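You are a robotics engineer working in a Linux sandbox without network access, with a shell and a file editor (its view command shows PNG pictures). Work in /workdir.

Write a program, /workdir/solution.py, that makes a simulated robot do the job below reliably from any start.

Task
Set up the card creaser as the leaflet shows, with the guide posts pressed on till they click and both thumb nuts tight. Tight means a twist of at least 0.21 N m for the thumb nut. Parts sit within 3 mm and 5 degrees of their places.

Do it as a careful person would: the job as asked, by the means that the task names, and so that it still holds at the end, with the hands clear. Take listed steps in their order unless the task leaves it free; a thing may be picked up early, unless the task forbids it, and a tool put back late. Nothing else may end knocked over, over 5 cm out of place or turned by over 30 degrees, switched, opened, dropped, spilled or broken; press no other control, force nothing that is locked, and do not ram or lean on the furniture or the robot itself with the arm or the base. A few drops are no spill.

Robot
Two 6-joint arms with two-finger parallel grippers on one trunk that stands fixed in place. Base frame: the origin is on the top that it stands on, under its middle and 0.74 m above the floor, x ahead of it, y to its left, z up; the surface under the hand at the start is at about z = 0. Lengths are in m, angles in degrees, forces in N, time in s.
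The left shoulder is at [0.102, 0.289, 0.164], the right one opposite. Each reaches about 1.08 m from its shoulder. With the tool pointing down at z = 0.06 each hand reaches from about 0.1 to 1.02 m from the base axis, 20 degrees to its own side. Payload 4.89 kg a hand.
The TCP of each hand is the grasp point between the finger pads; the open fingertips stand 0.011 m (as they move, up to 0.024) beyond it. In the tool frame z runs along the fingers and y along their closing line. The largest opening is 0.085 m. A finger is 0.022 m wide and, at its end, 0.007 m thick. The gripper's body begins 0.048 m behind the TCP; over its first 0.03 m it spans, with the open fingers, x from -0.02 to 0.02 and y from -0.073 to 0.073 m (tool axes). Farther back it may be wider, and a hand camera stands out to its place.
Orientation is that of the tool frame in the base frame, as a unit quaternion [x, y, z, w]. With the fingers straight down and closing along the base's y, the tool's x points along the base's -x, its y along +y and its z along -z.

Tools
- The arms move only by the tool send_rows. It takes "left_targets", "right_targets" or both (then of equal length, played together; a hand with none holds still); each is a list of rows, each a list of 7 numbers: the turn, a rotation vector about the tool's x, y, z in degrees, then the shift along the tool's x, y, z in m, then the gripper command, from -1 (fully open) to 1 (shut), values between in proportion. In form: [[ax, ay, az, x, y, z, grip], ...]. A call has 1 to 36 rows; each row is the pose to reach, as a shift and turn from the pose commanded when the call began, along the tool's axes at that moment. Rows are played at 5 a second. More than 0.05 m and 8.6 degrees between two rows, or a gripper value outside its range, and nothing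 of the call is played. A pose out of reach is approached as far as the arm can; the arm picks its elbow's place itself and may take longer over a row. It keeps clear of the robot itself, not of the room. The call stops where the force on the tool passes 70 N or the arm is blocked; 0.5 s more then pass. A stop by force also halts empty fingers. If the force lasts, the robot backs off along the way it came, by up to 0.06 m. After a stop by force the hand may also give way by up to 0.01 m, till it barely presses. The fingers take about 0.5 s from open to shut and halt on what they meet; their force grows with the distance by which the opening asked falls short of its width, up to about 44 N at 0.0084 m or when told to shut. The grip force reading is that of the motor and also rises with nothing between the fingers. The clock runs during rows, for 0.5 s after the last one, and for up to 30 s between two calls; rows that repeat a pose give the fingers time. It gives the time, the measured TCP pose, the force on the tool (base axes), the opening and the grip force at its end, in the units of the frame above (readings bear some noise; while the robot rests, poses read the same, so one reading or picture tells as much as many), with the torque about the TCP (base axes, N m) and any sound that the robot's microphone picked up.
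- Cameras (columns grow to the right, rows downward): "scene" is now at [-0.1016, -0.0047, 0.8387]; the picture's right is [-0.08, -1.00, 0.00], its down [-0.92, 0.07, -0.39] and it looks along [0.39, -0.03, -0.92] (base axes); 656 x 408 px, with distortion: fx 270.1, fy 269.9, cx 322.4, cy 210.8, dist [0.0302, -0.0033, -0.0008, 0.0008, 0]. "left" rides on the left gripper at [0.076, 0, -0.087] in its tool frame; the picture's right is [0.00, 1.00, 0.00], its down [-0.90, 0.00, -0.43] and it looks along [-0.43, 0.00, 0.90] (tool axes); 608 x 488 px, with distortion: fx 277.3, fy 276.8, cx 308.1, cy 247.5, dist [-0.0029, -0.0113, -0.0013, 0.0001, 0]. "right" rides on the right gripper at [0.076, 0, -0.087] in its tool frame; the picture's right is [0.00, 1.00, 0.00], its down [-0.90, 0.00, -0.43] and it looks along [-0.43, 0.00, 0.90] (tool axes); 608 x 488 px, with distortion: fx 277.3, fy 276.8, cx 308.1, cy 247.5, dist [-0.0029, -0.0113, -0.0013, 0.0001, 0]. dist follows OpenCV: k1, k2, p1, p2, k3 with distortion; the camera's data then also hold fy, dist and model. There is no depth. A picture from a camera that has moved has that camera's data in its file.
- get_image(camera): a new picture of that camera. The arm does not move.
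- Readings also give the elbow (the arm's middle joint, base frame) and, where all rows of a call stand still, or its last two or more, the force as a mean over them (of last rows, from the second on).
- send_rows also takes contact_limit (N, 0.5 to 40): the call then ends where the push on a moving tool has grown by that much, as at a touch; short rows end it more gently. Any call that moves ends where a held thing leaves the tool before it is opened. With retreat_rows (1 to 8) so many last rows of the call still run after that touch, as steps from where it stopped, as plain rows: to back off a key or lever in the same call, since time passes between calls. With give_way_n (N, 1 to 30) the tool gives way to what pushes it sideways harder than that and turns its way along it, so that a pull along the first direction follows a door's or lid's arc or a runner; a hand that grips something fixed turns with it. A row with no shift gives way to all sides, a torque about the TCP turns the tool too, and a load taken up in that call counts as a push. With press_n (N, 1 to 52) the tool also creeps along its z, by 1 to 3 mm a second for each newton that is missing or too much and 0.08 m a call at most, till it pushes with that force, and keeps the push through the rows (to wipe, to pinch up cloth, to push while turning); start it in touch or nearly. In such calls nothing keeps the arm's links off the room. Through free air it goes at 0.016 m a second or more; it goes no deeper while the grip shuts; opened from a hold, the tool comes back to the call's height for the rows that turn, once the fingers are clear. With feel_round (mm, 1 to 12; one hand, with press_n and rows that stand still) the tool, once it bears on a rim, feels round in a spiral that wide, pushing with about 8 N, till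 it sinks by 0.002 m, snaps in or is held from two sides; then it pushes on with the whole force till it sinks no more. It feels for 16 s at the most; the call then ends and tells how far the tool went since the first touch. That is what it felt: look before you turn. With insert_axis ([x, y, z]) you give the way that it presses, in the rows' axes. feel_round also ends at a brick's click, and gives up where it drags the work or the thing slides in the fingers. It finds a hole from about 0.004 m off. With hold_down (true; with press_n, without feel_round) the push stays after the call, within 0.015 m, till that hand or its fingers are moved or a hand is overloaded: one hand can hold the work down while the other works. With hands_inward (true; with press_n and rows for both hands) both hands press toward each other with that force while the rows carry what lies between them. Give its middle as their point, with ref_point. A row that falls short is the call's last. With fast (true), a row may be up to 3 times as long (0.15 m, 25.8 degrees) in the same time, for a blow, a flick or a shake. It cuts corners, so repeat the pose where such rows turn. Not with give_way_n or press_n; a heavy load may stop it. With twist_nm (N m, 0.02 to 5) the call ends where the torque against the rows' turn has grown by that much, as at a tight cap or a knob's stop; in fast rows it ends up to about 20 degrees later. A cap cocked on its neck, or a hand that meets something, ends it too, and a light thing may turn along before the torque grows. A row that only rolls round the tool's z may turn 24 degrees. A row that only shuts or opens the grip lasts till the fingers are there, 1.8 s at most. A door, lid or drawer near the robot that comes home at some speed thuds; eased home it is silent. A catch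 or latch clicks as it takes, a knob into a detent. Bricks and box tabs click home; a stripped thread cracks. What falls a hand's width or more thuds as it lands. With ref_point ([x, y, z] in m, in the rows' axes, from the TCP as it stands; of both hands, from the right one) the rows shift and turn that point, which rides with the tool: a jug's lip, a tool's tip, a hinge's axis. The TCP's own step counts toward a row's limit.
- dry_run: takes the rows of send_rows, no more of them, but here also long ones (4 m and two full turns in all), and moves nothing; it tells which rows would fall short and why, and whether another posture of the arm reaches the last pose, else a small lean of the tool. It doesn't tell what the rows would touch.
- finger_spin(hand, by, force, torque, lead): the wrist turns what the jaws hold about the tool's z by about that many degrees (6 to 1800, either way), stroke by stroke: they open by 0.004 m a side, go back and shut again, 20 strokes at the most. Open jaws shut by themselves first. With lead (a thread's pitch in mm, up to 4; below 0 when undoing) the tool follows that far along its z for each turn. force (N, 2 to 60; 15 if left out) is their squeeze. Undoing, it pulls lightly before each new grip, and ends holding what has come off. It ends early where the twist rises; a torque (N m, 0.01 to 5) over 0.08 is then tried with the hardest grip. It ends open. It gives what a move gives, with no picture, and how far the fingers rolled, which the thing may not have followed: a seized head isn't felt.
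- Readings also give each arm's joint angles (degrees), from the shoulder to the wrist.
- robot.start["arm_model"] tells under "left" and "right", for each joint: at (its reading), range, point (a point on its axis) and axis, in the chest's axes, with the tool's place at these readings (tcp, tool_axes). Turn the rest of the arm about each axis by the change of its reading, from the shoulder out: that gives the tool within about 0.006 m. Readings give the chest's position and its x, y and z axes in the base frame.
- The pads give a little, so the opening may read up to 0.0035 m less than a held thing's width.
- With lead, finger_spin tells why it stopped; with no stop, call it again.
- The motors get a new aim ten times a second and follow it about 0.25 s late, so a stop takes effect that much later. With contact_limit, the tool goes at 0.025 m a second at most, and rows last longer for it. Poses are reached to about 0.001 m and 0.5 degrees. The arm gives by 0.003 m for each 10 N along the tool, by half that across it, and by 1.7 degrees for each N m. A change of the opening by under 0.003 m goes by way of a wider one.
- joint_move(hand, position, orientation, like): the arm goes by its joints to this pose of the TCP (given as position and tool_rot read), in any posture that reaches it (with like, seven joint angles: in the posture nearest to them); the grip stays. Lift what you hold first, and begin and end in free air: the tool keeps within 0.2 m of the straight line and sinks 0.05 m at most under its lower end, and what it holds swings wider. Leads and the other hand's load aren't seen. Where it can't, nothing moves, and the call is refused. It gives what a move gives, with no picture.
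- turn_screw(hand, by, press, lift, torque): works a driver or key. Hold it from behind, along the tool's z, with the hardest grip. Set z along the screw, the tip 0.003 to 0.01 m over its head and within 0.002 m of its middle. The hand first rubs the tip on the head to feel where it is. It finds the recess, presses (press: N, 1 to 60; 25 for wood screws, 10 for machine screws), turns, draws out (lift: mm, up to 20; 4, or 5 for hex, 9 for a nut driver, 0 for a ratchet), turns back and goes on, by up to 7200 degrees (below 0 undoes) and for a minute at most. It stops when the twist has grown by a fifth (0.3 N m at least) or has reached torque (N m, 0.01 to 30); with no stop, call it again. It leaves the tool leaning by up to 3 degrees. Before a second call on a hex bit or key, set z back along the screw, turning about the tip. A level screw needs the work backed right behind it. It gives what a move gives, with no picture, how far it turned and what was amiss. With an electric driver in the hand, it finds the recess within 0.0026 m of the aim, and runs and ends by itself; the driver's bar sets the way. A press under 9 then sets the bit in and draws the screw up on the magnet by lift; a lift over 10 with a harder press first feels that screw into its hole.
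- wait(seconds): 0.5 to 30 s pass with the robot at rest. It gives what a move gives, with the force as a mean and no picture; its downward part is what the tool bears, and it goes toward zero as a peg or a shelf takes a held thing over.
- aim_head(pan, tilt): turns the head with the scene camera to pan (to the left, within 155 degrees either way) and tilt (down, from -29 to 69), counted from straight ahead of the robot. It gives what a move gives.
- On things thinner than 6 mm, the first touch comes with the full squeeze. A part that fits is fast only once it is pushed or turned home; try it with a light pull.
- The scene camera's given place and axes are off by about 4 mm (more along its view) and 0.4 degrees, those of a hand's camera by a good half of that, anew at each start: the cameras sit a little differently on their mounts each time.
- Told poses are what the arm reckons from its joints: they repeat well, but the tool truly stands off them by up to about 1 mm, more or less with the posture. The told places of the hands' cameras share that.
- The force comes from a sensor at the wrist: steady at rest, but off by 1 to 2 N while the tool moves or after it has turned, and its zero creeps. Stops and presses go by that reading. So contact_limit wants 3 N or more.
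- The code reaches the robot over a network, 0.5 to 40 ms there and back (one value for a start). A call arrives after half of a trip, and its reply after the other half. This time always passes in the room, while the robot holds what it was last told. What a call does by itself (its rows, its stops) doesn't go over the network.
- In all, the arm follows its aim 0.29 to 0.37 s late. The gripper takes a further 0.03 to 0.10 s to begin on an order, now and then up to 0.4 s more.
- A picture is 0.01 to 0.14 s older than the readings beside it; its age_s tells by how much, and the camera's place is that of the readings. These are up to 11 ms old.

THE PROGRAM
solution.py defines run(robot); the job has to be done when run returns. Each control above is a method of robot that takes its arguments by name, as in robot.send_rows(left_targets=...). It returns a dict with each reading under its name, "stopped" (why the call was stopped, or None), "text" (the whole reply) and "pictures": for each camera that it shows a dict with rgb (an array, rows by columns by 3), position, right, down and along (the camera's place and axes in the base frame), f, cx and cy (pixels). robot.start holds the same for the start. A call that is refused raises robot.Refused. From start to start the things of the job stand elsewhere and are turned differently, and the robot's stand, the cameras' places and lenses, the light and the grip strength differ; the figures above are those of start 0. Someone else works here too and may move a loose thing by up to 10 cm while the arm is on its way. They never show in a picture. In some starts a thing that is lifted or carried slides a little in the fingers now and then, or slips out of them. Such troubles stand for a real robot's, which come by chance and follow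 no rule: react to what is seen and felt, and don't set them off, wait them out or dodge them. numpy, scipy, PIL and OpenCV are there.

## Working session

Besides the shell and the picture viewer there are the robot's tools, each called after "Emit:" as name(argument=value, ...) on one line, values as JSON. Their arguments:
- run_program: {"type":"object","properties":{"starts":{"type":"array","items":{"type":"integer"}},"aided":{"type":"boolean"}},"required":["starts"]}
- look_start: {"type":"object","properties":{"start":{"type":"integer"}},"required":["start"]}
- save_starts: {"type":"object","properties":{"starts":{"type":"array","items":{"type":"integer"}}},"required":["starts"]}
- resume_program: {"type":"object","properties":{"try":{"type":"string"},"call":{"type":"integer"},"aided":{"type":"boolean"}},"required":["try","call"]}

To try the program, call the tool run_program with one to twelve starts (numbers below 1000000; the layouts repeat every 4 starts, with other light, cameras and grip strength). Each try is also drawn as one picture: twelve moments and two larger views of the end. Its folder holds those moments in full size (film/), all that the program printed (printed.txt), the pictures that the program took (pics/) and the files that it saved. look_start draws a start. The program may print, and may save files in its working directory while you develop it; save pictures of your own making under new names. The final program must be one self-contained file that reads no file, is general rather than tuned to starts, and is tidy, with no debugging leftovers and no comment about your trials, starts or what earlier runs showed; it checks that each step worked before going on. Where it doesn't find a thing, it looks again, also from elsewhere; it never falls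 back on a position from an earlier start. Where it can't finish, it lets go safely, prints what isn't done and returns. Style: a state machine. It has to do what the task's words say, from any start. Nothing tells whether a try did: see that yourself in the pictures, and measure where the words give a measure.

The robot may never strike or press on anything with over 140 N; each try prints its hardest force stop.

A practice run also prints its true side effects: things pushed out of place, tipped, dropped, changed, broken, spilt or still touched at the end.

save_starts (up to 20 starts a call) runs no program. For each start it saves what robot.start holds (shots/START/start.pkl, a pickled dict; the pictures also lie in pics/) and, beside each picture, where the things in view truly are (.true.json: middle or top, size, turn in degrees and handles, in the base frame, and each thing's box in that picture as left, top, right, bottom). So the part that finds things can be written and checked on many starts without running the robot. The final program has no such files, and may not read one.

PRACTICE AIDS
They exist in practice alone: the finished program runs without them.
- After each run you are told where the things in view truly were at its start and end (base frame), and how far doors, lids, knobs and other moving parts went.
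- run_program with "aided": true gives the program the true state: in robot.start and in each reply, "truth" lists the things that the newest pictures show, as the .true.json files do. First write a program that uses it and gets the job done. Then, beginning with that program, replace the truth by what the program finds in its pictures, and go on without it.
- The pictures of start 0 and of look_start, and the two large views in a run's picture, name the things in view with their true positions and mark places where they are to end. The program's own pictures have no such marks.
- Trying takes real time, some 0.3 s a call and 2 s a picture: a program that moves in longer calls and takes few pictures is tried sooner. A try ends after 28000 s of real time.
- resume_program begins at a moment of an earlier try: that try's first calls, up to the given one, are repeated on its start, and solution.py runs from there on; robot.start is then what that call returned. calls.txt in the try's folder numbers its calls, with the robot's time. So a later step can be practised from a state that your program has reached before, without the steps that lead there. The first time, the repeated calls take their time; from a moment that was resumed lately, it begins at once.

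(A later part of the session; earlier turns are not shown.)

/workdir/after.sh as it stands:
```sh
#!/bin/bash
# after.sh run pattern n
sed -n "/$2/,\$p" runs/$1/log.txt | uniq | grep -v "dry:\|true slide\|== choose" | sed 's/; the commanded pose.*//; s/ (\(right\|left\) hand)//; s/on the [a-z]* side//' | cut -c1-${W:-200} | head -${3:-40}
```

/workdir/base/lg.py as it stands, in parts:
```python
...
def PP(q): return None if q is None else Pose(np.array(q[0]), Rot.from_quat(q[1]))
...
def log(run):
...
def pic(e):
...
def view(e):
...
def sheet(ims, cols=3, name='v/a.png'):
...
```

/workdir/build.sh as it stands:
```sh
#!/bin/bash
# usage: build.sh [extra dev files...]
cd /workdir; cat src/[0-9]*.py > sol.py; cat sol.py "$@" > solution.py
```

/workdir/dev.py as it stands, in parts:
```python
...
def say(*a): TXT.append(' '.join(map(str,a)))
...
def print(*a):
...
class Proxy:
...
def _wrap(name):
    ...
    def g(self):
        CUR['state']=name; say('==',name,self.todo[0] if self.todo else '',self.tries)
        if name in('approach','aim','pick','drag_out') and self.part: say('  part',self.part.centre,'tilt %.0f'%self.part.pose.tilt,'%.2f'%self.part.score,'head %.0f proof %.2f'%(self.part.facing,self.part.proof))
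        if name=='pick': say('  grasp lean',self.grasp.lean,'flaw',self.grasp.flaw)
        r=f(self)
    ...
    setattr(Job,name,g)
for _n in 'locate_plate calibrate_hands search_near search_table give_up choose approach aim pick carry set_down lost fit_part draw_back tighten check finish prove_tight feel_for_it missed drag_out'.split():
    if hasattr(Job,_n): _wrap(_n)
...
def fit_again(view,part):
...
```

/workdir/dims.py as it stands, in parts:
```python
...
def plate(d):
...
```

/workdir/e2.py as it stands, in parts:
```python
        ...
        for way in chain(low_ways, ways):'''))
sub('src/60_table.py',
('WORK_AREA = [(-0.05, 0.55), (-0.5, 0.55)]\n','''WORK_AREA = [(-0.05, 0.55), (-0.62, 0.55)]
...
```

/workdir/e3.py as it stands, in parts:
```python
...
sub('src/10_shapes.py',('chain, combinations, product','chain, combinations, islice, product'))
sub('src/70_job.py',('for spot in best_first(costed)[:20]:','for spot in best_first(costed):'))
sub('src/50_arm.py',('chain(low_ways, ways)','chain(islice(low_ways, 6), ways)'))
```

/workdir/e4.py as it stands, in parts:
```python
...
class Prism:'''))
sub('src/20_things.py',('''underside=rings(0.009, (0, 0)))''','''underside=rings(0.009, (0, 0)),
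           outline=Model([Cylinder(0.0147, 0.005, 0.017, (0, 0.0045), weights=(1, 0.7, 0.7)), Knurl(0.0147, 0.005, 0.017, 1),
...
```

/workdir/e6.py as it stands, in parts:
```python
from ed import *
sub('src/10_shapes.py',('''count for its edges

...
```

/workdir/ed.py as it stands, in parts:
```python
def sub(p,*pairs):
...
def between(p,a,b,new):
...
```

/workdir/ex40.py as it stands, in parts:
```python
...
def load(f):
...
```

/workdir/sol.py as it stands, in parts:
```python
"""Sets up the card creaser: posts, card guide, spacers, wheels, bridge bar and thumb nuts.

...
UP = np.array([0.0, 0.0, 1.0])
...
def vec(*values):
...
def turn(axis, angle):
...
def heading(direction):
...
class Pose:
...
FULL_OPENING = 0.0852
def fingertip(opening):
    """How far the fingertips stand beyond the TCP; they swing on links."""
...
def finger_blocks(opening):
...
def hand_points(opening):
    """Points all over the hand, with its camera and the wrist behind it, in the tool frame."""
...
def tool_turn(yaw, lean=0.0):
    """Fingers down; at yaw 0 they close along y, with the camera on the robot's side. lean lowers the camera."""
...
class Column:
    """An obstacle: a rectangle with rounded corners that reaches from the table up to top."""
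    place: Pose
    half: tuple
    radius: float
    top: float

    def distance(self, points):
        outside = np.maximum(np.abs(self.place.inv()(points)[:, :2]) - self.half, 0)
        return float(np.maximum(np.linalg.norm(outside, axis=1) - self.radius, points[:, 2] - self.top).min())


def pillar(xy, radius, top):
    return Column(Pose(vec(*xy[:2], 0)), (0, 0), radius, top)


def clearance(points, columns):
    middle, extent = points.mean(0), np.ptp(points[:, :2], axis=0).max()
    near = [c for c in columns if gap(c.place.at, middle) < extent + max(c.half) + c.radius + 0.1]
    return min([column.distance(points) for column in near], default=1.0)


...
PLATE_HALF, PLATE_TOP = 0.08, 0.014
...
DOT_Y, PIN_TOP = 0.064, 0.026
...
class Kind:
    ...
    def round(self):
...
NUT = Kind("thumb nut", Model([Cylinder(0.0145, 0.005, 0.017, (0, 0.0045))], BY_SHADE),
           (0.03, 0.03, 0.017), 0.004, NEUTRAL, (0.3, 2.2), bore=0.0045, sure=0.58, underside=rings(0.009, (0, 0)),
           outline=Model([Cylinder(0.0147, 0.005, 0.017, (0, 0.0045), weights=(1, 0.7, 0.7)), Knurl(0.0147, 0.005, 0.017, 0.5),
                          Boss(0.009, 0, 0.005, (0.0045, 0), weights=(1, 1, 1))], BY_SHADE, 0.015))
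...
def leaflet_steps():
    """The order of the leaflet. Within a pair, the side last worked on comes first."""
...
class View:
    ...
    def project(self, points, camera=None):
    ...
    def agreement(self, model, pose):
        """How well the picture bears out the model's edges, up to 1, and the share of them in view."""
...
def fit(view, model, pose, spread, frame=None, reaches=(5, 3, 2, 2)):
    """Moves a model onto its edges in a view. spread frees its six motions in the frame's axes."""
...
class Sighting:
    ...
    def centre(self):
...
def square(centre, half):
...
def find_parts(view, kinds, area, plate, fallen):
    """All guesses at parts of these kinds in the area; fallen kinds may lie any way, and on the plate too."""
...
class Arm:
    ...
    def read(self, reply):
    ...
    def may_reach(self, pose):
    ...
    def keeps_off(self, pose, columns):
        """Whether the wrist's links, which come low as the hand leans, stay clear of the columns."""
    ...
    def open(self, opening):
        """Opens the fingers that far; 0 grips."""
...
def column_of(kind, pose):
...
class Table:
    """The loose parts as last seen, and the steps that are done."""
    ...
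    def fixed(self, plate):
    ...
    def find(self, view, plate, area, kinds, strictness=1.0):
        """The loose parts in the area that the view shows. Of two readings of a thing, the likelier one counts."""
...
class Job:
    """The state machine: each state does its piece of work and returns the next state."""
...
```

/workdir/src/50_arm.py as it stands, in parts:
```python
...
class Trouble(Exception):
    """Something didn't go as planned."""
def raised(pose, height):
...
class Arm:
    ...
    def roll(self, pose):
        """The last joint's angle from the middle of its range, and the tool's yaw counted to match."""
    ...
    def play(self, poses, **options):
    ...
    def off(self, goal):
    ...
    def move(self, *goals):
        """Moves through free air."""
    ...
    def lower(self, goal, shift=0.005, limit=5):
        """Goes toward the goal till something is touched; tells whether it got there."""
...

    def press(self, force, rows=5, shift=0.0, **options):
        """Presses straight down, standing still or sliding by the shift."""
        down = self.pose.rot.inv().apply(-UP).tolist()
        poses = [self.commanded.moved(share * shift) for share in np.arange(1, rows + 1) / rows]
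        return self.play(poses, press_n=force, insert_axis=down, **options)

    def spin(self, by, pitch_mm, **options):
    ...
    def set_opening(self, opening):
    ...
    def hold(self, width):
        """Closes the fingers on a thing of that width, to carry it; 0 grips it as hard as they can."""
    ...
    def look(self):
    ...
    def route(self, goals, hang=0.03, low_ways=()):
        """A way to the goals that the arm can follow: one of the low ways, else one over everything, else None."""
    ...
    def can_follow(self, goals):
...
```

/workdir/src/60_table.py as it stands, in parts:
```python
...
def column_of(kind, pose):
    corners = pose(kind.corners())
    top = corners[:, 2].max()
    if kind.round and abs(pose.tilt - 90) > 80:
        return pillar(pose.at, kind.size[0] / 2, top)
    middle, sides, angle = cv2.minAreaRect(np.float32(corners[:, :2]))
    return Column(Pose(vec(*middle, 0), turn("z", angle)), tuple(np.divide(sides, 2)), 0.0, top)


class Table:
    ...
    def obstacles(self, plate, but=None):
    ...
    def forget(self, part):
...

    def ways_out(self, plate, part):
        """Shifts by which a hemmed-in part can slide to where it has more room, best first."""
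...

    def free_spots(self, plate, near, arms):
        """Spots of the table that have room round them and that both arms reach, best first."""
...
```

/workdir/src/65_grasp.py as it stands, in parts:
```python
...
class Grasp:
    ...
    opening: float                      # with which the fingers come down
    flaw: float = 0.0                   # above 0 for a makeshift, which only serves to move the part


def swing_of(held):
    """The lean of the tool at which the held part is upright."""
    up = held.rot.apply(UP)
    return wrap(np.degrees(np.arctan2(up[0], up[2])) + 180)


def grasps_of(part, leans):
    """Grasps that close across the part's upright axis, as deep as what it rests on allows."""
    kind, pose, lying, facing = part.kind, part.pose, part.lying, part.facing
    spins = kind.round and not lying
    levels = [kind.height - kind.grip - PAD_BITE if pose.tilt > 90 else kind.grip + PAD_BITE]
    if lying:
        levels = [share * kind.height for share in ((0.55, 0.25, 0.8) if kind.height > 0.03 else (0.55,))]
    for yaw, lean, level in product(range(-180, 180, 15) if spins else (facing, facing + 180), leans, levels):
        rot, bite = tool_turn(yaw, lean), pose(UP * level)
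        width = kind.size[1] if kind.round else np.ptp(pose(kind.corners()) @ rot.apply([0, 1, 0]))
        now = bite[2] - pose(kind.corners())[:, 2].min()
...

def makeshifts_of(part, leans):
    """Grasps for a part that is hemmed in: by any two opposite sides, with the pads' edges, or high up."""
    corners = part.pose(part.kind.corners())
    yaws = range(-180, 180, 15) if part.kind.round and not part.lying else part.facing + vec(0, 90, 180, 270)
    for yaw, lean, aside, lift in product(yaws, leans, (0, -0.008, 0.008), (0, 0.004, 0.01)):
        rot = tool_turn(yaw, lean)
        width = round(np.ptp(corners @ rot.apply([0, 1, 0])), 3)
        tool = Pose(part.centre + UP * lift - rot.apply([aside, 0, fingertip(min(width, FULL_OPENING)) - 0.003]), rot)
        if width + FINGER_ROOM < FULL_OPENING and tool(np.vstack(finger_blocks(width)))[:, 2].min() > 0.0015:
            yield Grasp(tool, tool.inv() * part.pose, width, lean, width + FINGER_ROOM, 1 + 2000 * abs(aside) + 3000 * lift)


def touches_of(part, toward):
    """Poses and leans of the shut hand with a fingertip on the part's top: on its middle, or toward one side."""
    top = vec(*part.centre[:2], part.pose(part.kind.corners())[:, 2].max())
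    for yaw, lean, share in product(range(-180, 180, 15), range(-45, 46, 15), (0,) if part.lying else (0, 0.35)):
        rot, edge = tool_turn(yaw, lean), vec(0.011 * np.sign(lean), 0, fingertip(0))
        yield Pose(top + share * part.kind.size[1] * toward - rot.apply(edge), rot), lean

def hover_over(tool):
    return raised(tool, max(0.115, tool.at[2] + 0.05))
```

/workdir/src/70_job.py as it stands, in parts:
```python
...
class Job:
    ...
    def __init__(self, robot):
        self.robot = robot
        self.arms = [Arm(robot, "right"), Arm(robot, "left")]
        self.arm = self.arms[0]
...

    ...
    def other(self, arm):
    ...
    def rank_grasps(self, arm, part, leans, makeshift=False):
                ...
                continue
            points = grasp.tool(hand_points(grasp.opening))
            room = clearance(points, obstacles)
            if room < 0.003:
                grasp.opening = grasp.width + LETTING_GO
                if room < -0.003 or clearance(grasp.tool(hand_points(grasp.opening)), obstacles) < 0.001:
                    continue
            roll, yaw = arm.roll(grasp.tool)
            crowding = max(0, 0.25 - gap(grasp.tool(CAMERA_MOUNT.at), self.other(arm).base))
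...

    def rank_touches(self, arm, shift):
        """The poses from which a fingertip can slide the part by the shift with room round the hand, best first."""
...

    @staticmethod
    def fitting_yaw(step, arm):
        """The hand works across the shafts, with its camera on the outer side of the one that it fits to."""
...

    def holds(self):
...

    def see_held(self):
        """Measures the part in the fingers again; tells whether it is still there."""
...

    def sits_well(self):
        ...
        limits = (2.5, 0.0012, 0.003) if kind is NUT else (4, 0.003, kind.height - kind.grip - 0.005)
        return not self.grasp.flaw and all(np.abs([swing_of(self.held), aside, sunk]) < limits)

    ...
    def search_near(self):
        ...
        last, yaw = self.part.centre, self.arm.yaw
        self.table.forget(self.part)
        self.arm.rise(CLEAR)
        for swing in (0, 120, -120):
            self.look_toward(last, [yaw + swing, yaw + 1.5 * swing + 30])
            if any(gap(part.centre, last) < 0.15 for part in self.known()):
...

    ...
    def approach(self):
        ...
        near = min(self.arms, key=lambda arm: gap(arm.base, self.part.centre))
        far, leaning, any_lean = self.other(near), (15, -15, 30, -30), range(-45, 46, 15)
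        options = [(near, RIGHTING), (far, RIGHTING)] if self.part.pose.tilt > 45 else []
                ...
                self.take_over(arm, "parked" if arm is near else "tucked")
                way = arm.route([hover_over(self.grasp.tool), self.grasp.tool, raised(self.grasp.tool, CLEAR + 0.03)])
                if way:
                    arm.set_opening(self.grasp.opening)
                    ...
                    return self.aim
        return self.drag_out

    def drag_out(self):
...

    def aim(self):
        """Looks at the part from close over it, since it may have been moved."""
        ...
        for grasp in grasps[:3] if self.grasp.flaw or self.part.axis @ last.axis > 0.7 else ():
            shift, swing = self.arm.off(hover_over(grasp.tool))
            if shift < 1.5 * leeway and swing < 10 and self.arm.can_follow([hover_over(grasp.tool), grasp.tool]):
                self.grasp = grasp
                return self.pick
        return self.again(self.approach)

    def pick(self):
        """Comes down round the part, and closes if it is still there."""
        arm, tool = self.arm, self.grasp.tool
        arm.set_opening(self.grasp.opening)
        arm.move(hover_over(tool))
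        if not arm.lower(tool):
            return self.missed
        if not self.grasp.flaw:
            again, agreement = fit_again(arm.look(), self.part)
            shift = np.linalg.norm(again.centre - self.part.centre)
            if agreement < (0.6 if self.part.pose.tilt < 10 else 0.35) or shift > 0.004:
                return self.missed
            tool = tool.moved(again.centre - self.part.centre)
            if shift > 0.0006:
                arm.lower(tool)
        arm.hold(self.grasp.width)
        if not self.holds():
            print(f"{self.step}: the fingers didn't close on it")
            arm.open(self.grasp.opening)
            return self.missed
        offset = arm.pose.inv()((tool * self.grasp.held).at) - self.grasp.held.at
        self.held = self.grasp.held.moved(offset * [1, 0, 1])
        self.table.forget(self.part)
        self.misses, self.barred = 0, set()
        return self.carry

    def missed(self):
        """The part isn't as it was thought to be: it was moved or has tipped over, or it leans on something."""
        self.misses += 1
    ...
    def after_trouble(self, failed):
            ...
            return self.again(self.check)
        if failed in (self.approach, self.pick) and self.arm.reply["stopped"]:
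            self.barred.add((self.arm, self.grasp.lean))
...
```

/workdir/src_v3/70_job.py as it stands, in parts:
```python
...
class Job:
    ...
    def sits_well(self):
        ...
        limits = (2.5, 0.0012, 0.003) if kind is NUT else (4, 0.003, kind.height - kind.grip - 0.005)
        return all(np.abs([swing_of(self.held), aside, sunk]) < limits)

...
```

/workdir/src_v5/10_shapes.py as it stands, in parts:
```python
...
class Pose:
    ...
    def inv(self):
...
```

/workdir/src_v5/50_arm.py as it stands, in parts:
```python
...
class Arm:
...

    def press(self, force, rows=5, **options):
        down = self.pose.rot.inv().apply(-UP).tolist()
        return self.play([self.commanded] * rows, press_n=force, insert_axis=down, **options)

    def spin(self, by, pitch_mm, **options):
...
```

```bash
cd /workdir && W=190 ./after.sh 025_start40 "#82 " 48 | grep -v "l [0-9]*  \[.*0\.2[45][0-9]*\] yaw"; cat > t6.py <<'E'
from lg import *
L=log('025_start40'); ims=[]
for i in (0,1,2,3,5,6,13,14,15,16):
    e=L[i]; v=view(e); T=Table(); T.fallen={NUT}; T.done=leaflet_steps()[:15]; P=PP(e['plate'])
    t=[t for t in e['truth'] if t['name']=='thumb nut' and t['centre'][2]<0.1]
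    c=np.array(t[0]['centre']) if t else vec(0.21,0.011,0.023)
    S=T.find(v,P,square(c,0.1),[NUT]); A=sorted(find_parts(v,[NUT],square(c,0.01),P,{NUT}),key=lambda s:-s.score)
    print(i,c,[(np.round(s.centre,3).tolist(),round(s.pose.tilt),round(s.score,2)) for s in S],[(round(s.pose.tilt),round(s.score,2)) for s in A[:2]],np.round(v.agreement(NUT.model,Pose(c-NUT.middle)),2))
    u,w=v.project(c)[0].astype(int); im=pic(e)['rgb'][...,::-1].astype(float); im[...,2]+=50*(1-v.free); im=np.clip(im,0,255).astype(np.uint8)
    im=cv2.copyMakeBorder(im,45,45,45,45,0)[w:w+90,u:u+90]; im=cv2.resize(im,None,fx=2.6,fy=2.6,interpolation=cv2.INTER_CUBIC); cv2.putText(im,str(i),(2,12),0,0.4,(0,255,255),1); ims.append(im)
sheet(ims,5)
E
python3 t6.py
```

```text
  #82 1041.9 l 9  [0.2096, -0.0068, 0.1151] yaw -89.8 tilt 45.2 F [-0.2, 0.6, 0.5] Tz -0.02 w 0.0 
  #83 1045.3 l 14 {'contact_limit': 5} [0.2092, -0.0072, 0.0555] yaw -89.9 tilt 44.9 F [0.2, -1.4, 1.1] Tz -0.01 w 0.0 ['stopped in row 14: TOUCH']
  #84 1046.3 l 2 {'contact_limit': 5} [0.2092, -0.0073, 0.0555] yaw -89.9 tilt 45.1 F [0.1, 0.0, 1.1] Tz -0.01 w 0.0 ['stopped in row 2: TOUCH']
  #85 1049.9 l 15 {'press_n': 5} [0.1996, -0.0411, 0.0396] yaw -89.9 tilt 45.1 F [0.0, 0.4, 0.5] Tz 0.01 w 0.0 
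== search_near thumb nut  2
  #90 pic 14
== approach thumb nut  3
  part [0.2127 0.0121 0.0225] tilt 0 0.81 head 0 proof 1.00
== drag_out thumb nut  3
  part [0.2127 0.0121 0.0225] tilt 0 0.81 head 0 proof 1.00
  #92 1067.7 l 9  [0.2102, -0.0065, 0.1145] yaw -90.0 tilt 45.2 F [-0.1, 0.3, 0.0] Tz 0.02 w 0.0 
  #93 1071.1 l 14 {'contact_limit': 5} [0.2104, -0.0065, 0.0558] yaw -89.9 tilt 44.8 F [-0.3, -1.2, 1.1] Tz -0.05 w 0.0 ['stopped in row 14: TOUCH']
  #94 1072.1 l 2 {'contact_limit': 5} [0.2104, -0.0066, 0.0557] yaw -89.9 tilt 44.9 F [-0.1, 0.0, 1.1] Tz -0.02 w 0.0 ['stopped in row 2: TOUCH']
  #95 1075.7 l 15 {'press_n': 5} [0.2011, -0.0402, 0.039] yaw -89.9 tilt 44.9 F [0.1, -0.1, 0.1] Tz 0.02 w 0.0 
== search_near thumb nut  3
  #100 pic 15
== approach thumb nut  4
  part [0.2131 0.0134 0.0225] tilt 0 0.82 head 0 proof 1.00
== drag_out thumb nut  4
  part [0.2131 0.0134 0.0225] tilt 0 0.82 head 0 proof 1.00
  #120 1095.3 l 14  [0.4262, 0.4102, 0.3809] yaw 19.9 tilt 0.2 F [3.1, 0.9, 3.0] Tz -0.2 w 0.0853 
  #121 1101.2 l 26  [-0.0945, 0.1921, 0.7] yaw -95.1 tilt 0.4 F [0.5, -1.2, 0.1] Tz -0.01 w 0.0853 
  #123 1109.0 r 36  [0.1983, 0.0016, 0.2023] yaw -150.2 tilt 45.1 F [-2.4, 1.1, 1.4] Tz -0.23 w 0.0 
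  #124 1110.1 r 2  [0.1982, 0.0025, 0.1154] yaw -150.2 tilt 45.1 F [-2.8, 1.5, 1.4] Tz -0.28 w 0.0 
  #125 1113.5 r 14 {'contact_limit': 5} [0.1992, 0.0023, 0.0559] yaw -150.2 tilt 45.1 F [0.2, 0.7, 0.6] Tz -0.03 w 0.0 ['stopped in row 14: TOUCH']
  #126 1114.5 r 2 {'contact_limit': 5} [0.199, 0.0023, 0.0558] yaw -150.2 tilt 45.1 F [-0.2, -0.2, 0.8] Tz 0.01 w 0.0 ['stopped in row 2: TOUCH']
  #127 1118.2 r 15 {'press_n': 5} [0.1636, -0.0327, 0.0416] yaw -150.2 tilt 45.1 F [0.0, 0.3, -0.5] Tz -0.02 w 0.0 
== search_near thumb nut  4
  #128 1119.8 r 5  [0.1636, -0.0341, 0.2453] yaw -150.1 tilt 45.0 F [-0.1, -0.2, -0.7] Tz -0.01 w 0.0 
  #130 1121.7 r 6  [0.1696, -0.012, 0.2502] yaw -149.9 tilt 0.5 F [0.2, -2.0, -0.2] Tz 0.03 w 0.0853 
  #132 pic 16
== approach thumb nut  5
  part [0.1734 0.0687 0.029 ] tilt 90 0.47 head -2 proof 0.10
  #134 1132.7 r 32  [0.1606, 0.0693, 0.1147] yaw -1.6 tilt 14.8 F [2.1, -1.1, -0.7] Tz 0.06 w 0.0385 
== aim thumb nut  5
  part [0.1734 0.0687 0.029 ] tilt 90 0.47 head -2 proof 0.10
  #136 pic 17
  JUDGE [-0.0036 -0.1234  0.    ] 0.38
== missed thumb nut  5
== search_near thumb nut  5
  #137 1135.6 r 3  [0.1603, 0.069, 0.2447] yaw -1.5 tilt 14.9 F [1.5, -1.0, -1.2] Tz 0.04 w 0.0385 
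  #139 1137.2 r 3  [0.2239, 0.0671, 0.2503] yaw -1.4 tilt 0.1 F [1.5, -1.8, -0.9] Tz 0.02 w 0.0853 
  #141 pic 18
== approach thumb nut  6
0 [0.21  0.011 0.023] [([0.211, 0.011, 0.022], 0, 0.75)] [(0, 0.75), (180, 0.58)] [0.91 0.88]
1 [0.21  0.011 0.023] [] [] [0.91 0.27]Traceback (most recent call last):
  File "/workdir/t6.py", line 10, in <module>
    im=cv2.copyMakeBorder(im,45,45,45,45,0)[w:w+90,u:u+90]; im=cv2.resize(im,None,fx=2.6,fy=2.6,interpolation=cv2.INTER_CUBIC); cv2.putText(im,str(i),(2,12),0,0.4,(0,255,255),1); ims.append(im)
                                                               ~~~~~~~~~~^^^^^^^^^^^^^^^^^^^^^^^^^^^^^^^^^^^^^^^^^^^^^^^^^^^^^
cv2.error: OpenCV(4.12.0) /io/opencv/modules/imgproc/src/resize.cpp:4208: error: (-215:Assertion failed) !ssize.empty() in function 'resize'
```

View /workdir/v/a.png

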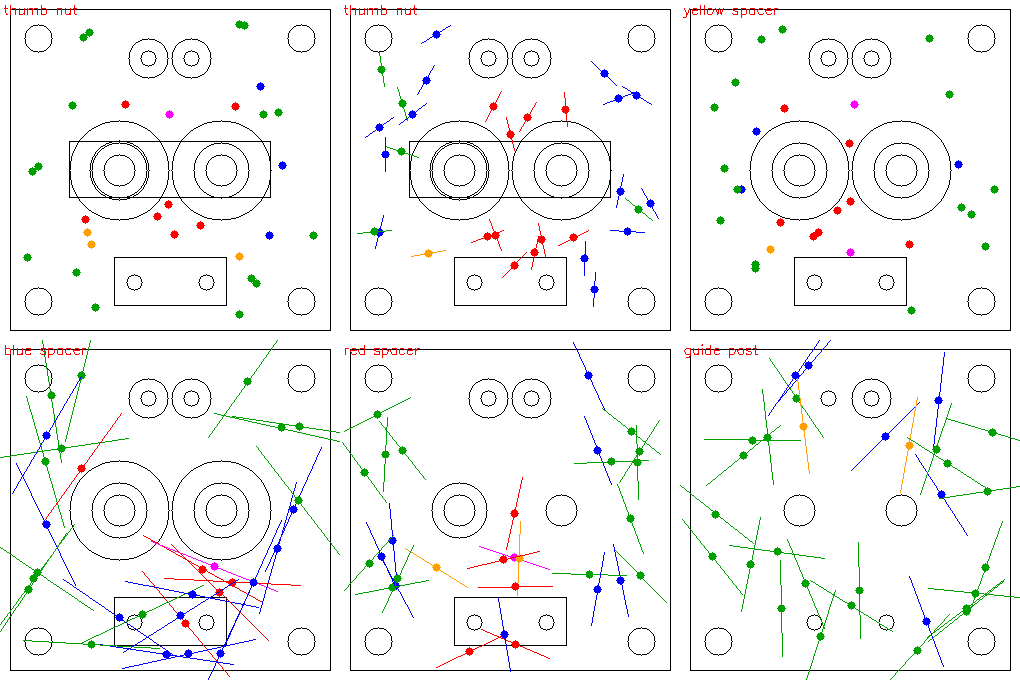

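```bash
cd /workdir && cat > cover3.py <<'E'
from lg import *
import time,collections
class R: start=pickle.load(open('shots/2/start.pkl','rb')); Refused=ValueError
j=Job(R()); plate=Pose(vec(0.245,0.05,0))
for a in j.arms: a.plate=plate
steps=leaflet_steps(); j.table.done=steps[:15]; j.todo=steps[15:]
T=Table(); base=T.fixed(plate); cols=[(c,-1) for c in base]+[(column_of(s.kind,plate*s.seat),s.seat.at[2]) for s in j.table.done]
def dist(P):
    P=P[(np.abs(P[:,:2]-plate.at[:2])<0.1).all(1)&(P[:,2]<0.2)]; m=1
    if not len(P): return 1
    for c,b in cols[3:]:
        q=(P-c.place.at)@c.place.rot.as_matrix(); o=np.maximum(np.abs(q[:,:2])-c.half,0)
        m=min(m,np.maximum(np.maximum(np.hypot(*o.T)-c.radius,P[:,2]-c.top),b-P[:,2]).min())
        if m<-0.002: break
    return m
k=NUT
for xy in ((0.2115,0.012),(0.22,0.092),(0.278,0.072),(0.277,0.017),(0.275,0.03),(0.215,0.02),(0.245,-0.005),(0.275,0.0),(0.222,0.005)):
    c=vec(*xy,PLATE_TOP+0.0085); out=[]
    for yaw,lean in product(range(-180,180,10),(30,45,55,-30,-45,-60,-70)):
        rot=tool_turn(yaw,lean); z=rot.apply(UP)
        if z[:2]@(plate.at-c)[:2]<0: continue
        H=rot.apply(hand_points(0.036)); low=rot.apply(np.vstack(finger_blocks(0.03)))[:,2].min()
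        for aside,depth in product((0,-0.008,0.008),(0.002,)):
            at=c+UP*0.005-rot.apply([aside,0,fingertip(0.03)-depth]); at[2]=max(at[2],PLATE_TOP+0.0015-low)
            d=dist(H+at)
            if d>-0.001:
                d=min(d,dist(H+at-0.02*z)); tool=Pose(at,rot)
                A=[a.name[0] for a in j.arms if a.may_reach(tool) and a.keeps_off(tool,j.table.fixed(plate))]
                if A and d>-0.001: out.append((round(d*1000,1),yaw,lean,aside,A))
    out.sort(key=lambda o:-o[0]); print(xy,len(out),out[:3],flush=True)
E
time python3 cover3.py
```

```text
(0.2115, 0.012) 162 [(np.float64(1.9), -100, -45, 0.008, ['r', 'l']), (np.float64(1.9), 80, 45, -0.008, ['r', 'l']), (np.float64(1.8), -100, -60, 0.008, ['l'])]
(0.22, 0.092) 117 [(np.float64(2.7), -80, 30, -0.008, ['r']), (np.float64(2.3), -70, 30, -0.008, ['r']), (np.float64(1.9), -80, 45, -0.008, ['r'])]
(0.278, 0.072) 0 []
(0.277, 0.017) 8 [(np.float64(1.3), -70, -60, 0.008, ['r', 'l']), (np.float64(1.2), 110, 55, -0.008, ['r', 'l']), (np.float64(1.1), -70, -70, 0.008, ['r', 'l'])]
(0.275, 0.03) 0 []
(0.215, 0.02) 100 [(np.float64(0.0), -180, -45, 0, ['r', 'l']), (np.float64(0.0), -180, -45, -0.008, ['r', 'l']), (np.float64(0.0), -180, -45, 0.008, ['r', 'l'])]
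(0.245, -0.005) 155 [(np.float64(6.7), 90, 30, 0, ['r', 'l']), (np.float64(6.2), -90, -70, -0.008, ['l']), (np.float64(6.1), 80, 30, 0, ['r', 'l'])]
(0.275, 0.0) 175 [(np.float64(9.6), -40, -70, -0.008, ['r', 'l']), (np.float64(8.7), 140, 55, 0.008, ['r']), (np.float64(8.0), -40, -60, -0.008, ['r', 'l'])]
(0.222, 0.005) 143 [(np.float64(2.7), -100, -70, 0, ['l']), (np.float64(2.7), 70, 30, -0.008, ['r', 'l']), (np.float64(2.7), 80, 30, -0.008, ['r', 'l'])]
real	0m9.350s
user	0m9.482s
sys	0m0.040s
```

```bash
cd /workdir && cat ed.py && cat > p2.py <<'E'
from ed import *
between('src/60_table.py',"    def ways_out(","    def free_spots(","")
between('src/70_job.py',"    def rank_touches(","    @staticmethod\n    def fitting_yaw","")
between('src/70_job.py',"        return self.drag_out\n","    def aim(self)",'''        self.table.forget(self.part)
        raise Trouble("no hand can get at it")

''')
sub('src/50_arm.py',
("""    def press(self, force, rows=5, shift=0.0, **options):
        \"\"\"Presses straight down, standing still or sliding by the shift.\"\"\"
        down = self.pose.rot.inv().apply(-UP).tolist()
        poses = [self.commanded.moved(share * shift) for share in np.arange(1, rows + 1) / rows]
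        return self.play(poses, press_n=force, insert_axis=down, **options)
""","""    def press(self, force, rows=5, **options):
        down = self.pose.rot.inv().apply(-UP).tolist()
        return self.play([self.commanded] * rows, press_n=force, insert_axis=down, **options)
"""))
between('src/65_grasp.py',"def makeshifts_of(","def hover_over(",'''def makeshifts_of(part, leans):
    """Grasps for a part that is hemmed in: by any two opposite sides, with the pads' edges, or high up."""
    corners = part.pose(part.kind.corners())
    yaws = range(-180, 180, 10) if part.kind.round and not part.lying else part.facing + vec(0, 90, 180, 270)
    for yaw, lean, aside in product(yaws, leans, (0, -0.008, 0.008)):
        rot = tool_turn(yaw, lean)
        width = round(np.ptp(corners @ rot.apply([0, 1, 0])), 3)
        if width + FINGER_ROOM < FULL_OPENING:
            tool = Pose(part.centre - rot.apply([aside, 0, fingertip(width) - 0.003]), rot)
            least = max(0.0, corners[:, 2].min() + 0.002 - tool(np.vstack(finger_blocks(width)))[:, 2].min())
            for lift in np.arange(least, min(0.011, corners[:, 2].max() - part.centre[2] + 0.001), 0.005):
                lifted = tool.moved(UP * lift)
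                yield Grasp(lifted, lifted.inv() * part.pose, width, lean, width + FINGER_ROOM,
                            1 + 2000 * abs(aside) + 3000 * lift)


''')
sub('src/65_grasp.py',
("""    flaw: float = 0.0                   # above 0 for a makeshift, which only serves to move the part
""","""    flaw: float = 0.0                   # above 0 for a makeshift, which only serves to move the part

    @property
    def entry(self):
        \"\"\"Where the way straight down ends; a makeshift goes on along the fingers, so it can reach under things.\"\"\"
        return self.tool * Pose(-UP * 0.04) if self.flaw else self.tool

    @property
    def hover(self):
        return hover_over(self.entry)

    def room(self, obstacles):
        \"\"\"The least distance from the obstacles that the hand keeps on its way in.\"\"\"
        hand = hand_points(self.opening)
        room = clearance(self.entry(hand), obstacles)
        for back in (0, 0.013, 0.026) if self.flaw else ():
            room = min(room, clearance(self.tool(hand - UP * back), obstacles, under=True)) if room > -0.003 else room
        return room
"""))
sub('src/10_shapes.py',
("""    \"\"\"An obstacle: a rectangle with rounded corners that reaches from the table up to top.\"\"\"
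    place: Pose
    half: tuple
    radius: float
    top: float

    def distance(self, points):
        outside = np.maximum(np.abs(self.place.inv()(points)[:, :2]) - self.half, 0)
        return float(np.maximum(np.linalg.norm(outside, axis=1) - self.radius, points[:, 2] - self.top).min())


def pillar(xy, radius, top):
    return Column(Pose(vec(*xy[:2], 0)), (0, 0), radius, top)


def clearance(points, columns):
""","""    \"\"\"An obstacle: a rectangle with rounded corners, drawn out upward.\"\"\"
    place: Pose
    half: tuple
    radius: float
    top: float
    bottom: float = -1.0

    def distance(self, points, under):
        outside = np.maximum(np.abs(self.place.inv()(points)[:, :2]) - self.half, 0)
        beyond = np.maximum(points[:, 2] - self.top, self.bottom - points[:, 2] if under else -1.0)
        return float(np.maximum(np.linalg.norm(outside, axis=1) - self.radius, beyond).min())


def pillar(xy, radius, top, bottom=-1.0):
    return Column(Pose(vec(*xy[:2], 0)), (0, 0), radius, top, bottom)


def clearance(points, columns, under=False):
    \"\"\"The least distance of the points from the columns; the room under a column counts only where asked for.\"\"\"
"""),
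("column.distance(points) for","column.distance(points, under) for"))
sub('src/60_table.py',
("""    top = corners[:, 2].max()
    if kind.round and abs(pose.tilt - 90) > 80:
        return pillar(pose.at, kind.size[0] / 2, top)
""","""    top, bottom = corners[:, 2].max(), corners[:, 2].min()
    if kind.round and abs(pose.tilt - 90) > 80:
        return pillar(pose.at, kind.size[0] / 2, top, bottom)
"""),("tuple(np.divide(sides, 2)), 0.0, top)","tuple(np.divide(sides, 2)), 0.0, top, bottom)"))
sub('src/70_job.py',
("""            points = grasp.tool(hand_points(grasp.opening))
            room = clearance(points, obstacles)
            if room < 0.003:
                grasp.opening = grasp.width + LETTING_GO
                if room < -0.003 or clearance(grasp.tool(hand_points(grasp.opening)), obstacles) < 0.001:
                    continue
""","""            points, room = grasp.tool(hand_points(grasp.opening)), grasp.room(obstacles)
            if room < 0.003:
                grasp.opening = grasp.width + LETTING_GO
                if room < -0.004 or grasp.room(obstacles) < (0.0003 if makeshift else 0.001):
                    continue
"""),
("any_lean = self.other(near), (15, -15, 30, -30), range(-45, 46, 15)","any_lean = self.other(near), (15, -15, 30, -30), range(-60, 46, 15)"),
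("""                way = arm.route([hover_over(self.grasp.tool), self.grasp.tool, raised(self.grasp.tool, CLEAR + 0.03)])
""","""                way = arm.route([self.grasp.hover, self.grasp.tool, raised(self.grasp.entry, CLEAR + 0.03)])
"""),
("""            shift, swing = self.arm.off(hover_over(grasp.tool))
            if shift < 1.5 * leeway and swing < 10 and self.arm.can_follow([hover_over(grasp.tool), grasp.tool]):
                self.grasp = grasp
                return self.pick
""","""            shift, swing = self.arm.off(grasp.hover)
            if shift < 1.5 * leeway and swing < 15 and self.arm.can_follow([grasp.hover, grasp.tool]):
                self.grasp = grasp
                return self.fish_out if grasp.flaw else self.pick
"""),
("self.arm.route([hover_over(self.grasp.tool)], self.hang)".replace("self.arm","arm"),"arm.route([self.grasp.hover], self.hang)"))
between('src/70_job.py',"    def pick(self)","    def missed(",'''    def pick(self):
        """Comes down round the part, and closes if it is still there."""
        arm, tool = self.arm, self.grasp.tool
        arm.set_opening(self.grasp.opening)
        arm.move(self.grasp.hover)
        if not arm.lower(tool):
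            return self.missed
        again, agreement = fit_again(arm.look(), self.part)
        shift = again.centre - self.part.centre
        if agreement < (0.6 if self.part.pose.tilt < 10 else 0.35) or np.linalg.norm(shift) > 0.004:
            return self.missed
        if np.linalg.norm(shift) > 0.0006:
            arm.lower(tool.moved(shift))
        return self.carry if self.take_hold(tool.moved(shift)) else self.missed

    def fish_out(self):
        """Reaches in along the fingers for a part that is hemmed in, and draws it out the same way."""
        arm, grasp = self.arm, self.grasp
        arm.set_opening(grasp.opening)
        arm.move(grasp.hover)
        if not arm.lower(grasp.entry):
            return self.missed
        arm.lower(grasp.tool, 0.003)
        taken = self.take_hold(grasp.tool)
        arm.lower(grasp.entry, limit=10)
        return self.set_down if taken else self.missed

''')
sub('src/70_job.py',
("""    def see_held(self):""","""    def take_hold(self, aimed):
        \"\"\"Closes the fingers, which were aimed at that pose; tells whether they have the part.\"\"\"
        arm = self.arm
        arm.hold(self.grasp.width)
        if not self.holds():
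            print(f"{self.step}: the fingers didn't close on it")
            arm.open(self.grasp.opening)
            return False
        offset = arm.pose.inv()((aimed * self.grasp.held).at) - self.grasp.held.at
        self.held = self.grasp.held.moved(offset * [1, 0, 1])
        self.table.forget(self.part)
        self.misses, self.barred = 0, set()
        return True

    def see_held(self):"""),
("return not self.grasp.flaw and all(np.abs([swing_of","return all(np.abs([swing_of"),
("if failed in (self.approach, self.pick) and","if failed in (self.approach, self.pick, self.fish_out) and"))
sub('dev.py',("missed drag_out","missed fish_out"),("'pick','drag_out')","'pick','fish_out')"),("if name=='pick':","if name in('pick','fish_out'):"))
E
python3 p2.py && ./build.sh && cat > cover2.py <<'E'
from lg import *
import time
class R: start=pickle.load(open('shots/2/start.pkl','rb')); Refused=ValueError
j=Job(R()); plate=Pose(vec(0.245,0.05,0))
for a in j.arms: a.plate=plate
steps=leaflet_steps(); j.table.done=steps[:15]; j.todo=steps[15:]
for xy in ((0.2115,0.012),(0.2115,0.013),(0.2107,0.0082),(0.22,0.092),(0.277,0.017),(0.245,-0.005),(0.275,0.0),(0.222,0.005)):
    j.part=p=Sighting(NUT,Pose(vec(*xy,PLATE_TOP)),1); t0=time.time(); G=j.rank_grasps(j.arms[0],p,range(-60,46,15),True)
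    print(xy,len(G),[(round(j.arms[0].roll(g.tool)[1]),g.lean,round(g.flaw),round(g.room(j.table.obstacles(plate)),4)) for g in G[:4]],'%.1fs'%(time.time()-t0))
E
python3 cover2.py
```

```text
def sub(p,*pairs):
    s=open('/workdir/'+p).read()
    for a,b in pairs:
        assert s.count(a)==1,(p,a,s.count(a))
        s=s.replace(a,b)
    open('/workdir/'+p,'w').write(s)
def between(p,a,b,new):
    s=open('/workdir/'+p).read()
    assert s.count(a)==1,(a,s.count(a))
    i=s.index(a); j=s.index(b,i+1) if b else len(s)
    open('/workdir/'+p,'w').write(s[:i]+new+s[j:])
(0.2115, 0.013) 10 [([-0.009, -0.034], [4, 5]), ([-0.0, -0.035], [0, 2]), ([-0.01, -0.017], [7, 9]), ([-0.005, -0.019], [6, 6])] 4.7s
(0.22, 0.092) 13 [([-0.043, 0.025], [2, 0]), ([-0.017, 0.03], [1, 0]), ([-0.014, 0.014], [3, 0]), ([-0.017, 0.01], [2, 0])] 4.4s
(0.278, 0.072) 10 [([0.013, 0.048], [0, 0]), ([0.018, 0.03], [2, 2]), ([0.0, 0.05], [0, 0]), ([0.009, 0.034], [0, 0])] 4.6s
(0.277, 0.017) 14 [([0.035, -0.035], [6, 5]), ([0.009, -0.034], [2, 2]), ([0.014, -0.014], [8, 6]), ([-0.0, -0.035], [0, 0])] 4.9s
(0.275, 0.03) 10 [([0.013, -0.048], [0, 0]), ([0.018, -0.03], [0, 0]), ([-0.0, -0.05], [0, 0]), ([0.025, -0.025], [0, 0])] 4.7s
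(0.273, 0.05) 0 [] 0.1s
(0.217, 0.035) 7 [([-0.013, -0.048], [0, 0]), ([-0.0, -0.05], [0, 0]), ([-0.009, -0.034], [0, 0]), ([-0.018, -0.03], [0, 0])] 4.7s
(0.215, 0.02) 9 [([-0.009, -0.034], [0, 0]), ([-0.0, -0.035], [0, 0]), ([-0.01, -0.017], [0, 0]), ([-0.005, -0.019], [0, 0])] 4.6s
(0.245, -0.005) 20 [([-0.03, -0.018], [0, 0]), ([0.03, -0.018], [0, 0]), ([-0.034, -0.009], [0, 0]), ([0.034, -0.009], [0, 0])] 4.5sTraceback (most recent call last):
  File "/workdir/p2.py", line 56, in <module>
    sub('src/10_shapes.py',
    ~~~^^^^^^^^^^^^^^^^^^^^
    ("""    \"\"\"An obstacle: a rectangle with rounded corners that reaches from the table up to top.\"\"\"
    ^^^^^^^^^^^^^^^^^^^^^^^^^^^^^^^^^^^^^^^^^^^^^^^^^^^^^^^^^^^^^^^^^^^^^^^^^^^^^^^^^^^^^^^^^^^^^^^^^^^^^^^^
    ...<34 lines>...
    """),
    ^^^^^
    ("column.distance(points) for","column.distance(points, under) for"))
    ^^^^^^^^^^^^^^^^^^^^^^^^^^^^^^^^^^^^^^^^^^^^^^^^^^^^^^^^^^^^^^^^^^^^^
  File "/workdir/ed.py", line 4, in sub
    assert s.count(a)==1,(p,a,s.count(a))
           ^^^^^^^^^^^^^
AssertionError: ('src/10_shapes.py', '    """An obstacle: a rectangle with rounded corners that reaches from the table up to top."""\n    place: Pose\n    half: tuple\n    radius: float\n    top: float\n\n    def distance(self, points):\n        outside = np.maximum(np.abs(self.place.inv()(points)[:, :2]) - self.half, 0)\n        return float(np.maximum(np.linalg.norm(outside, axis=1) - self.radius, points[:, 2] - self.top).min())\n\n\ndef pillar(xy, radius, top):\n    return Column(Pose(vec(*xy[:2], 0)), (0, 0), radius, top)\n\n\ndef clearance(points, columns):\n', 0)
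```

```bash
cd /workdir && grep -n "^class Column" src/*.py; python3 - <<'E'
s=open('p2.py').read()
i=s.index("sub('src/10_shapes.py'")
open('p3.py','w').write("from ed import *\n"+s[i:].replace("src/10_shapes.py","src/20_things.py"))
E
python3 p3.py && ./build.sh && cat > cover2.py <<'E'
from lg import *
import time
class R: start=pickle.load(open('shots/2/start.pkl','rb')); Refused=ValueError
j=Job(R()); plate=Pose(vec(0.245,0.05,0))
for a in j.arms: a.plate=plate
steps=leaflet_steps(); j.table.done=steps[:15]; j.todo=steps[15:]
for xy in ((0.2115,0.012),(0.2115,0.013),(0.2107,0.0082),(0.22,0.092),(0.277,0.017),(0.245,-0.005),(0.275,0.0),(0.222,0.005)):
    j.part=p=Sighting(NUT,Pose(vec(*xy,PLATE_TOP)),1); t0=time.time(); G=j.rank_grasps(j.arms[0],p,range(-60,46,15),True)
    print(xy,len(G),[(round(j.arms[0].roll(g.tool)[1]),g.lean,round(g.flaw),round(g.room(j.table.obstacles(plate)),4)) for g in G[:4]],'%.1fs'%(time.time()-t0))
E
python3 cover2.py
```

```text
src/20_things.py:44:class Column:
(0.2115, 0.012) 4 [(80, 30, 34, 0.0006), (-100, -30, 34, 0.0006), (80, 45, 44, 0.0012), (-100, -45, 44, 0.0012)] 6.4s
(0.2115, 0.013) 2 [(80, 45, 44, 0.0003), (-100, -45, 44, 0.0003)] 6.2s
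(0.2107, 0.0082) 7 [(80, 30, 34, 0.0034), (70, 30, 34, 0.0014), (-100, -30, 34, 0.0019), (80, 45, 44, 0.0032)] 6.5s
(0.22, 0.092) 6 [(-80, 30, 34, 0.0034), (-70, 30, 34, 0.0016), (-80, 45, 44, 0.0032), (-70, 45, 44, 0.0016)] 5.7s
(0.277, 0.017) 0 [] 4.5s
(0.245, -0.005) 104 [(90, 30, 6, 0.0035), (80, 30, 6, 0.0035), (100, 30, 6, 0.0035), (70, 30, 6, 0.0035)] 5.8s
(0.275, 0.0) 117 [(110, 30, 6, 0.0035), (120, 30, 6, 0.0035), (100, 30, 6, 0.0026), (130, 30, 6, 0.0035)] 5.5s
(0.222, 0.005) 10 [(80, 30, 34, 0.0035), (70, 30, 34, 0.0035), (90, 30, 34, 0.002), (60, 30, 34, 0.0008)] 5.0s
```

```bash
cd /workdir && ./build.sh; python3 mkres.py 024_start40 15 0.19 -0.08 left tucked; ./build.sh dev.py hook_res.py
```

```text
(no output)
```

Emit:
resume_program(try="024_start40", call=455, aided=true)

```text
start 40: the program ran to its end; ended at 1156 s after 90 calls; force stops 0; side effects: none; picture: runs/026_start40/film.png
truly, at the start (base frame, m): red spacer middle [0.313, 0.21, 0.019], turned -97.0 degrees; ridged wheel middle [0.114, 0.239, 0.007], turned -68.0 degrees; blue spacer middle [0.338, 0.328, 0.034], turned -90.0 degrees; ridged wheel middle [0.276, 0.272, 0.007], turned -84.0 degrees; yellow spacer middle [0.361, 0.061, 0.009], turned -104.0 degrees; red spacer middle [0.084, -0.046, 0.019], turned -122.0 degrees; grooved wheel middle [0.068, -0.119, 0.007], turned -103.0 degrees; blue spacer middle [0.302, -0.308, 0.034], turned -114.0 degrees; grooved wheel middle [0.216, -0.203, 0.007], turned -121.0 degrees; yellow spacer middle [0.295, -0.111, 0.009], turned -122.0 degrees; card guide middle [0.44, 0.125, 0.023], turned -105.0 degrees; bridge bar middle [0.424, -0.14, 0.006], turned -115.0 degrees; guide post middle [0.199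, 0.246, 0.024], turned -89.0 degrees; guide post middle [0.343, -0.232, 0.024], turned -93.0 degrees; thumb nut middle [0.12, -0.213, 0.009], turned -70.0 degrees; leaflet middle [0.646, -0.035, 0.133], turned -93.0 degrees
truly, at the end (base frame, m): ridged wheel middle [0.245, 0.075, 0.14], turned 143.0 degrees; blue spacer middle [0.245, 0.075, 0.099], turned -90.0 degrees; ridged wheel middle [0.245, 0.075, 0.058], turned 143.0 degrees; yellow spacer middle [0.245, 0.075, 0.156], turned -15.0 degrees; red spacer middle [0.245, 0.025, 0.032], turned -161.0 degrees; grooved wheel middle [0.245, 0.025, 0.14], turned -102.0 degrees; blue spacer middle [0.245, 0.025, 0.099], turned -113.0 degrees; grooved wheel middle [0.245, 0.025, 0.058], turned -126.0 degrees; yellow spacer middle [0.245, 0.025, 0.156], turned -122.0 degrees; card guide middle [0.189, 0.05, 0.037], turned -90.0 degrees; bridge bar middle [0.245, 0.049, 0.172], turned -90.0 degrees; guide post middle [0.301, 0.061, 0.038], turned -49.0 degrees; thumb nut middle [0.245, 0.075, 0.186], turned 59.0 degrees; guide post middle [0.301, 0.039, 0.038], turned 76.0 degrees; thumb nut middle [0.245, 0.025, 0.186], turned 107.0 degrees
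the card creaser is set up
```

```bash
cd /workdir && W=170 ./after.sh 026_start40 "== search_near" 48
```

```text
== search_near thumb nut  0
  #1 876.2 l 1  [0.2099, -0.0785, 0.2448] yaw 89.7 tilt 0.4 F [3.1, 2.3, 2.6] Tz -0.21 w 0.0853 
  #3 877.4 l 3  [0.19, -0.0303, 0.2496] yaw 89.6 tilt 0.3 F [3.2, 2.2, 3.0] Tz -0.21 w 0.0853 
  #5 pic 0
== approach thumb nut  1
  part [0.2105 0.0111 0.0225] tilt 0 0.84 head 0 proof 0.93
  #7 888.7 l 12  [0.4252, 0.4103, 0.3803] yaw 20.0 tilt 0.3 F [0.8, 0.9, 1.2] Tz -0.09 w 0.0853 
  #8 894.8 r 27  [0.4249, -0.4104, 0.3806] yaw -20.1 tilt 0.2 F [-0.3, 0.0, 1.3] Tz 0.01 w 0.0848 
  #10 898.4 l 15  [0.2032, -0.0249, 0.1249] yaw 80.0 tilt 30.1 F [3.4, 2.4, 3.7] Tz 0.07 w 0.038 
== aim thumb nut  1
  part [0.2105 0.0111 0.0225] tilt 0 0.84 head 0 proof 0.93
  #12 pic 1
== fish_out thumb nut  1
  part [0.2103 0.0101 0.0225] tilt 0 0.82 head 0 proof 0.93
  grasp lean 30 flaw 33.79422863405994
  #14 901.6 l 1  [0.2035, -0.0259, 0.1265] yaw 80.0 tilt 29.8 F [3.3, 2.3, 3.6] Tz 0.05 w 0.038 
  #15 904.4 l 11 {'contact_limit': 5} [0.2038, -0.0264, 0.0762] yaw 80.0 tilt 29.8 F [0.3, 0.2, 0.2] Tz 0.01 w 0.038 
  #16 907.9 l 14 {'contact_limit': 5} [0.208, -0.0064, 0.0418] yaw 80.0 tilt 29.8 F [-0.1, -0.5, 0.0] Tz 0.01 w 0.038 
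  #17 909.3 l 3  [0.208, -0.0064, 0.0419] yaw 80.0 tilt 29.8 F [-0.17, -0.35, 0.08] Tz 0.0 w 0.0299 
  #18 911.5 l 8 {'contact_limit': 10} [0.2037, -0.0265, 0.0754] yaw 80.0 tilt 30.3 F [0.4, 0.7, -1.5] Tz 0.0 w 0.0299 
== set_down thumb nut  1
  #38 922.7 l 36  [0.2218, -0.0977, 0.2571] yaw -142.5 tilt 29.8 F [-5.1, -3.6, -6.7] Tz 0.28 w 0.0299 
  #39 926.4 l 15  [0.2263, -0.1131, 0.048] yaw 170.1 tilt 29.8 F [-5.0, -4.0, -7.0] Tz -0.06 w 0.0296 
  #40 928.8 l 9 {'contact_limit': 4} [0.2263, -0.1135, 0.0282] yaw 170.1 tilt 29.8 F [0.3, -0.5, -0.1] Tz -0.02 w 0.0296 ['stopped in row 9: TOUCH']
  #41 929.9 l 2 {'contact_limit': 4} [0.2264, -0.1134, 0.0282] yaw 170.1 tilt 29.8 F [0.2, 0.2, 0.3] Tz 0.02 w 0.0296 ['stopped in row 2: TOUCH']
  #42 931.3 l 3  [0.2264, -0.1134, 0.0281] yaw 170.1 tilt 29.8 F [0.01, 0.17, 0.08] Tz 0.0 w 0.038 
  #43 932.3 l 2  [0.2268, -0.1133, 0.1156] yaw 169.9 tilt 29.8 F [0.1, 0.5, -0.2] Tz 0.03 w 0.038 
== approach thumb nut  2
  part [ 0.21   -0.11    0.0085] tilt 0 1.00 head 90 proof 0.93
  #45 939.7 l 33  [0.426, 0.41, 0.3807] yaw 20.2 tilt 0.2 F [3.5, 2.9, 3.8] Tz -0.23 w 0.038 
  #47 943.8 r 17  [0.2094, -0.1095, 0.1148] yaw 90.2 tilt 0.2 F [-2.7, 0.0, 1.1] Tz 0.02 w 0.046 
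== aim thumb nut  2
  part [ 0.21   -0.11    0.0085] tilt 0 1.00 head 90 proof 0.93
  #49 pic 2
== pick thumb nut  2
  part [ 0.2093 -0.1104  0.0085] tilt 0 0.83 head 0 proof 0.93
  grasp lean 0 flaw 0.0
  #51 946.2 r 1  [0.2095, -0.1095, 0.1148] yaw 90.2 tilt 0.2 F [-1.9, 0.4, 1.3] Tz 0.02 w 0.046 
  #52 950.5 r 18 {'contact_limit': 5} [0.2097, -0.1099, 0.0269] yaw 90.2 tilt 0.2 F [0.2, -0.3, 0.1] Tz -0.01 w 0.046 
  #54 pic 3
  JUDGE [0.3371 0.3784 0.    ] 1.3
  #55 953.0 r 3  [0.2095, -0.1101, 0.027] yaw 90.2 tilt 0.2 F [-0.14, -0.16, 0.62] Tz -0.01 w 0.0291 
== carry thumb nut  2
  #57 957.1 r 17  [0.2454, 0.0249, 0.2416] yaw 89.6 tilt 0.1 F [0.3, 0.0, -0.8] Tz -0.01 w 0.0291 
  #59 pic 4
  HELD thumb nut [-0.0441  0.     27.0002] (array([-0.2745, -0.0965, -0.    ]), 'swing 0.0', array([0.57, 0.75]))
== fit_part thumb nut  2
  #60 959.1 r 1  [0.2454, 0.0248, 0.2414] yaw 89.6 tilt 0.1 F [0.4, 0.2, -0.9] Tz 0.0 w 0.0291 
```

```bash
cd /workdir && cat > hook_plate.py <<'E'


def HOOK(j):
    seed=int(abs(j.arms[0].pose.at[0]*1e4+j.arms[1].pose.at[1]*1e4)+j.robot.start['pictures']['scene']['rgb'][:20,:20].sum())
    rng=np.random.default_rng(seed+SEED); w=np.array([2,2,2,2,2,1,1,2,2,1,1,2,2,1,3,3.]); want=set(map(int,rng.choice(16,NDROP,replace=False,p=w/w.sum())))
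    say('DROP at',want); fit=j.fit_part
    def f():
        n=len(j.table.done); a=j.arm
        if n not in want: return fit()
        want.discard(n); CUR['state']='carry'
        out=j.arm.commanded.at-a.plate.at; b=heading(out)+rng.uniform(-60,60)
        if j.entry>PIN_TOP: a.move(a.commanded.moved(turn('z',b).apply([rng.uniform(0.02,0.07),0,0])))
        g=a.grip; a.set_opening(a.opening+0.006); a.play([a.commanded]*2); a.grip=g; a.play([a.commanded]*3)
        say('>> DROPPED',j.step,a.pose.at); raise Trouble('test drop')
    j.fit_part=f
SEED,NDROP=1,3
E
./build.sh dev.py hook_plate.py
```

```text
(no output)
```

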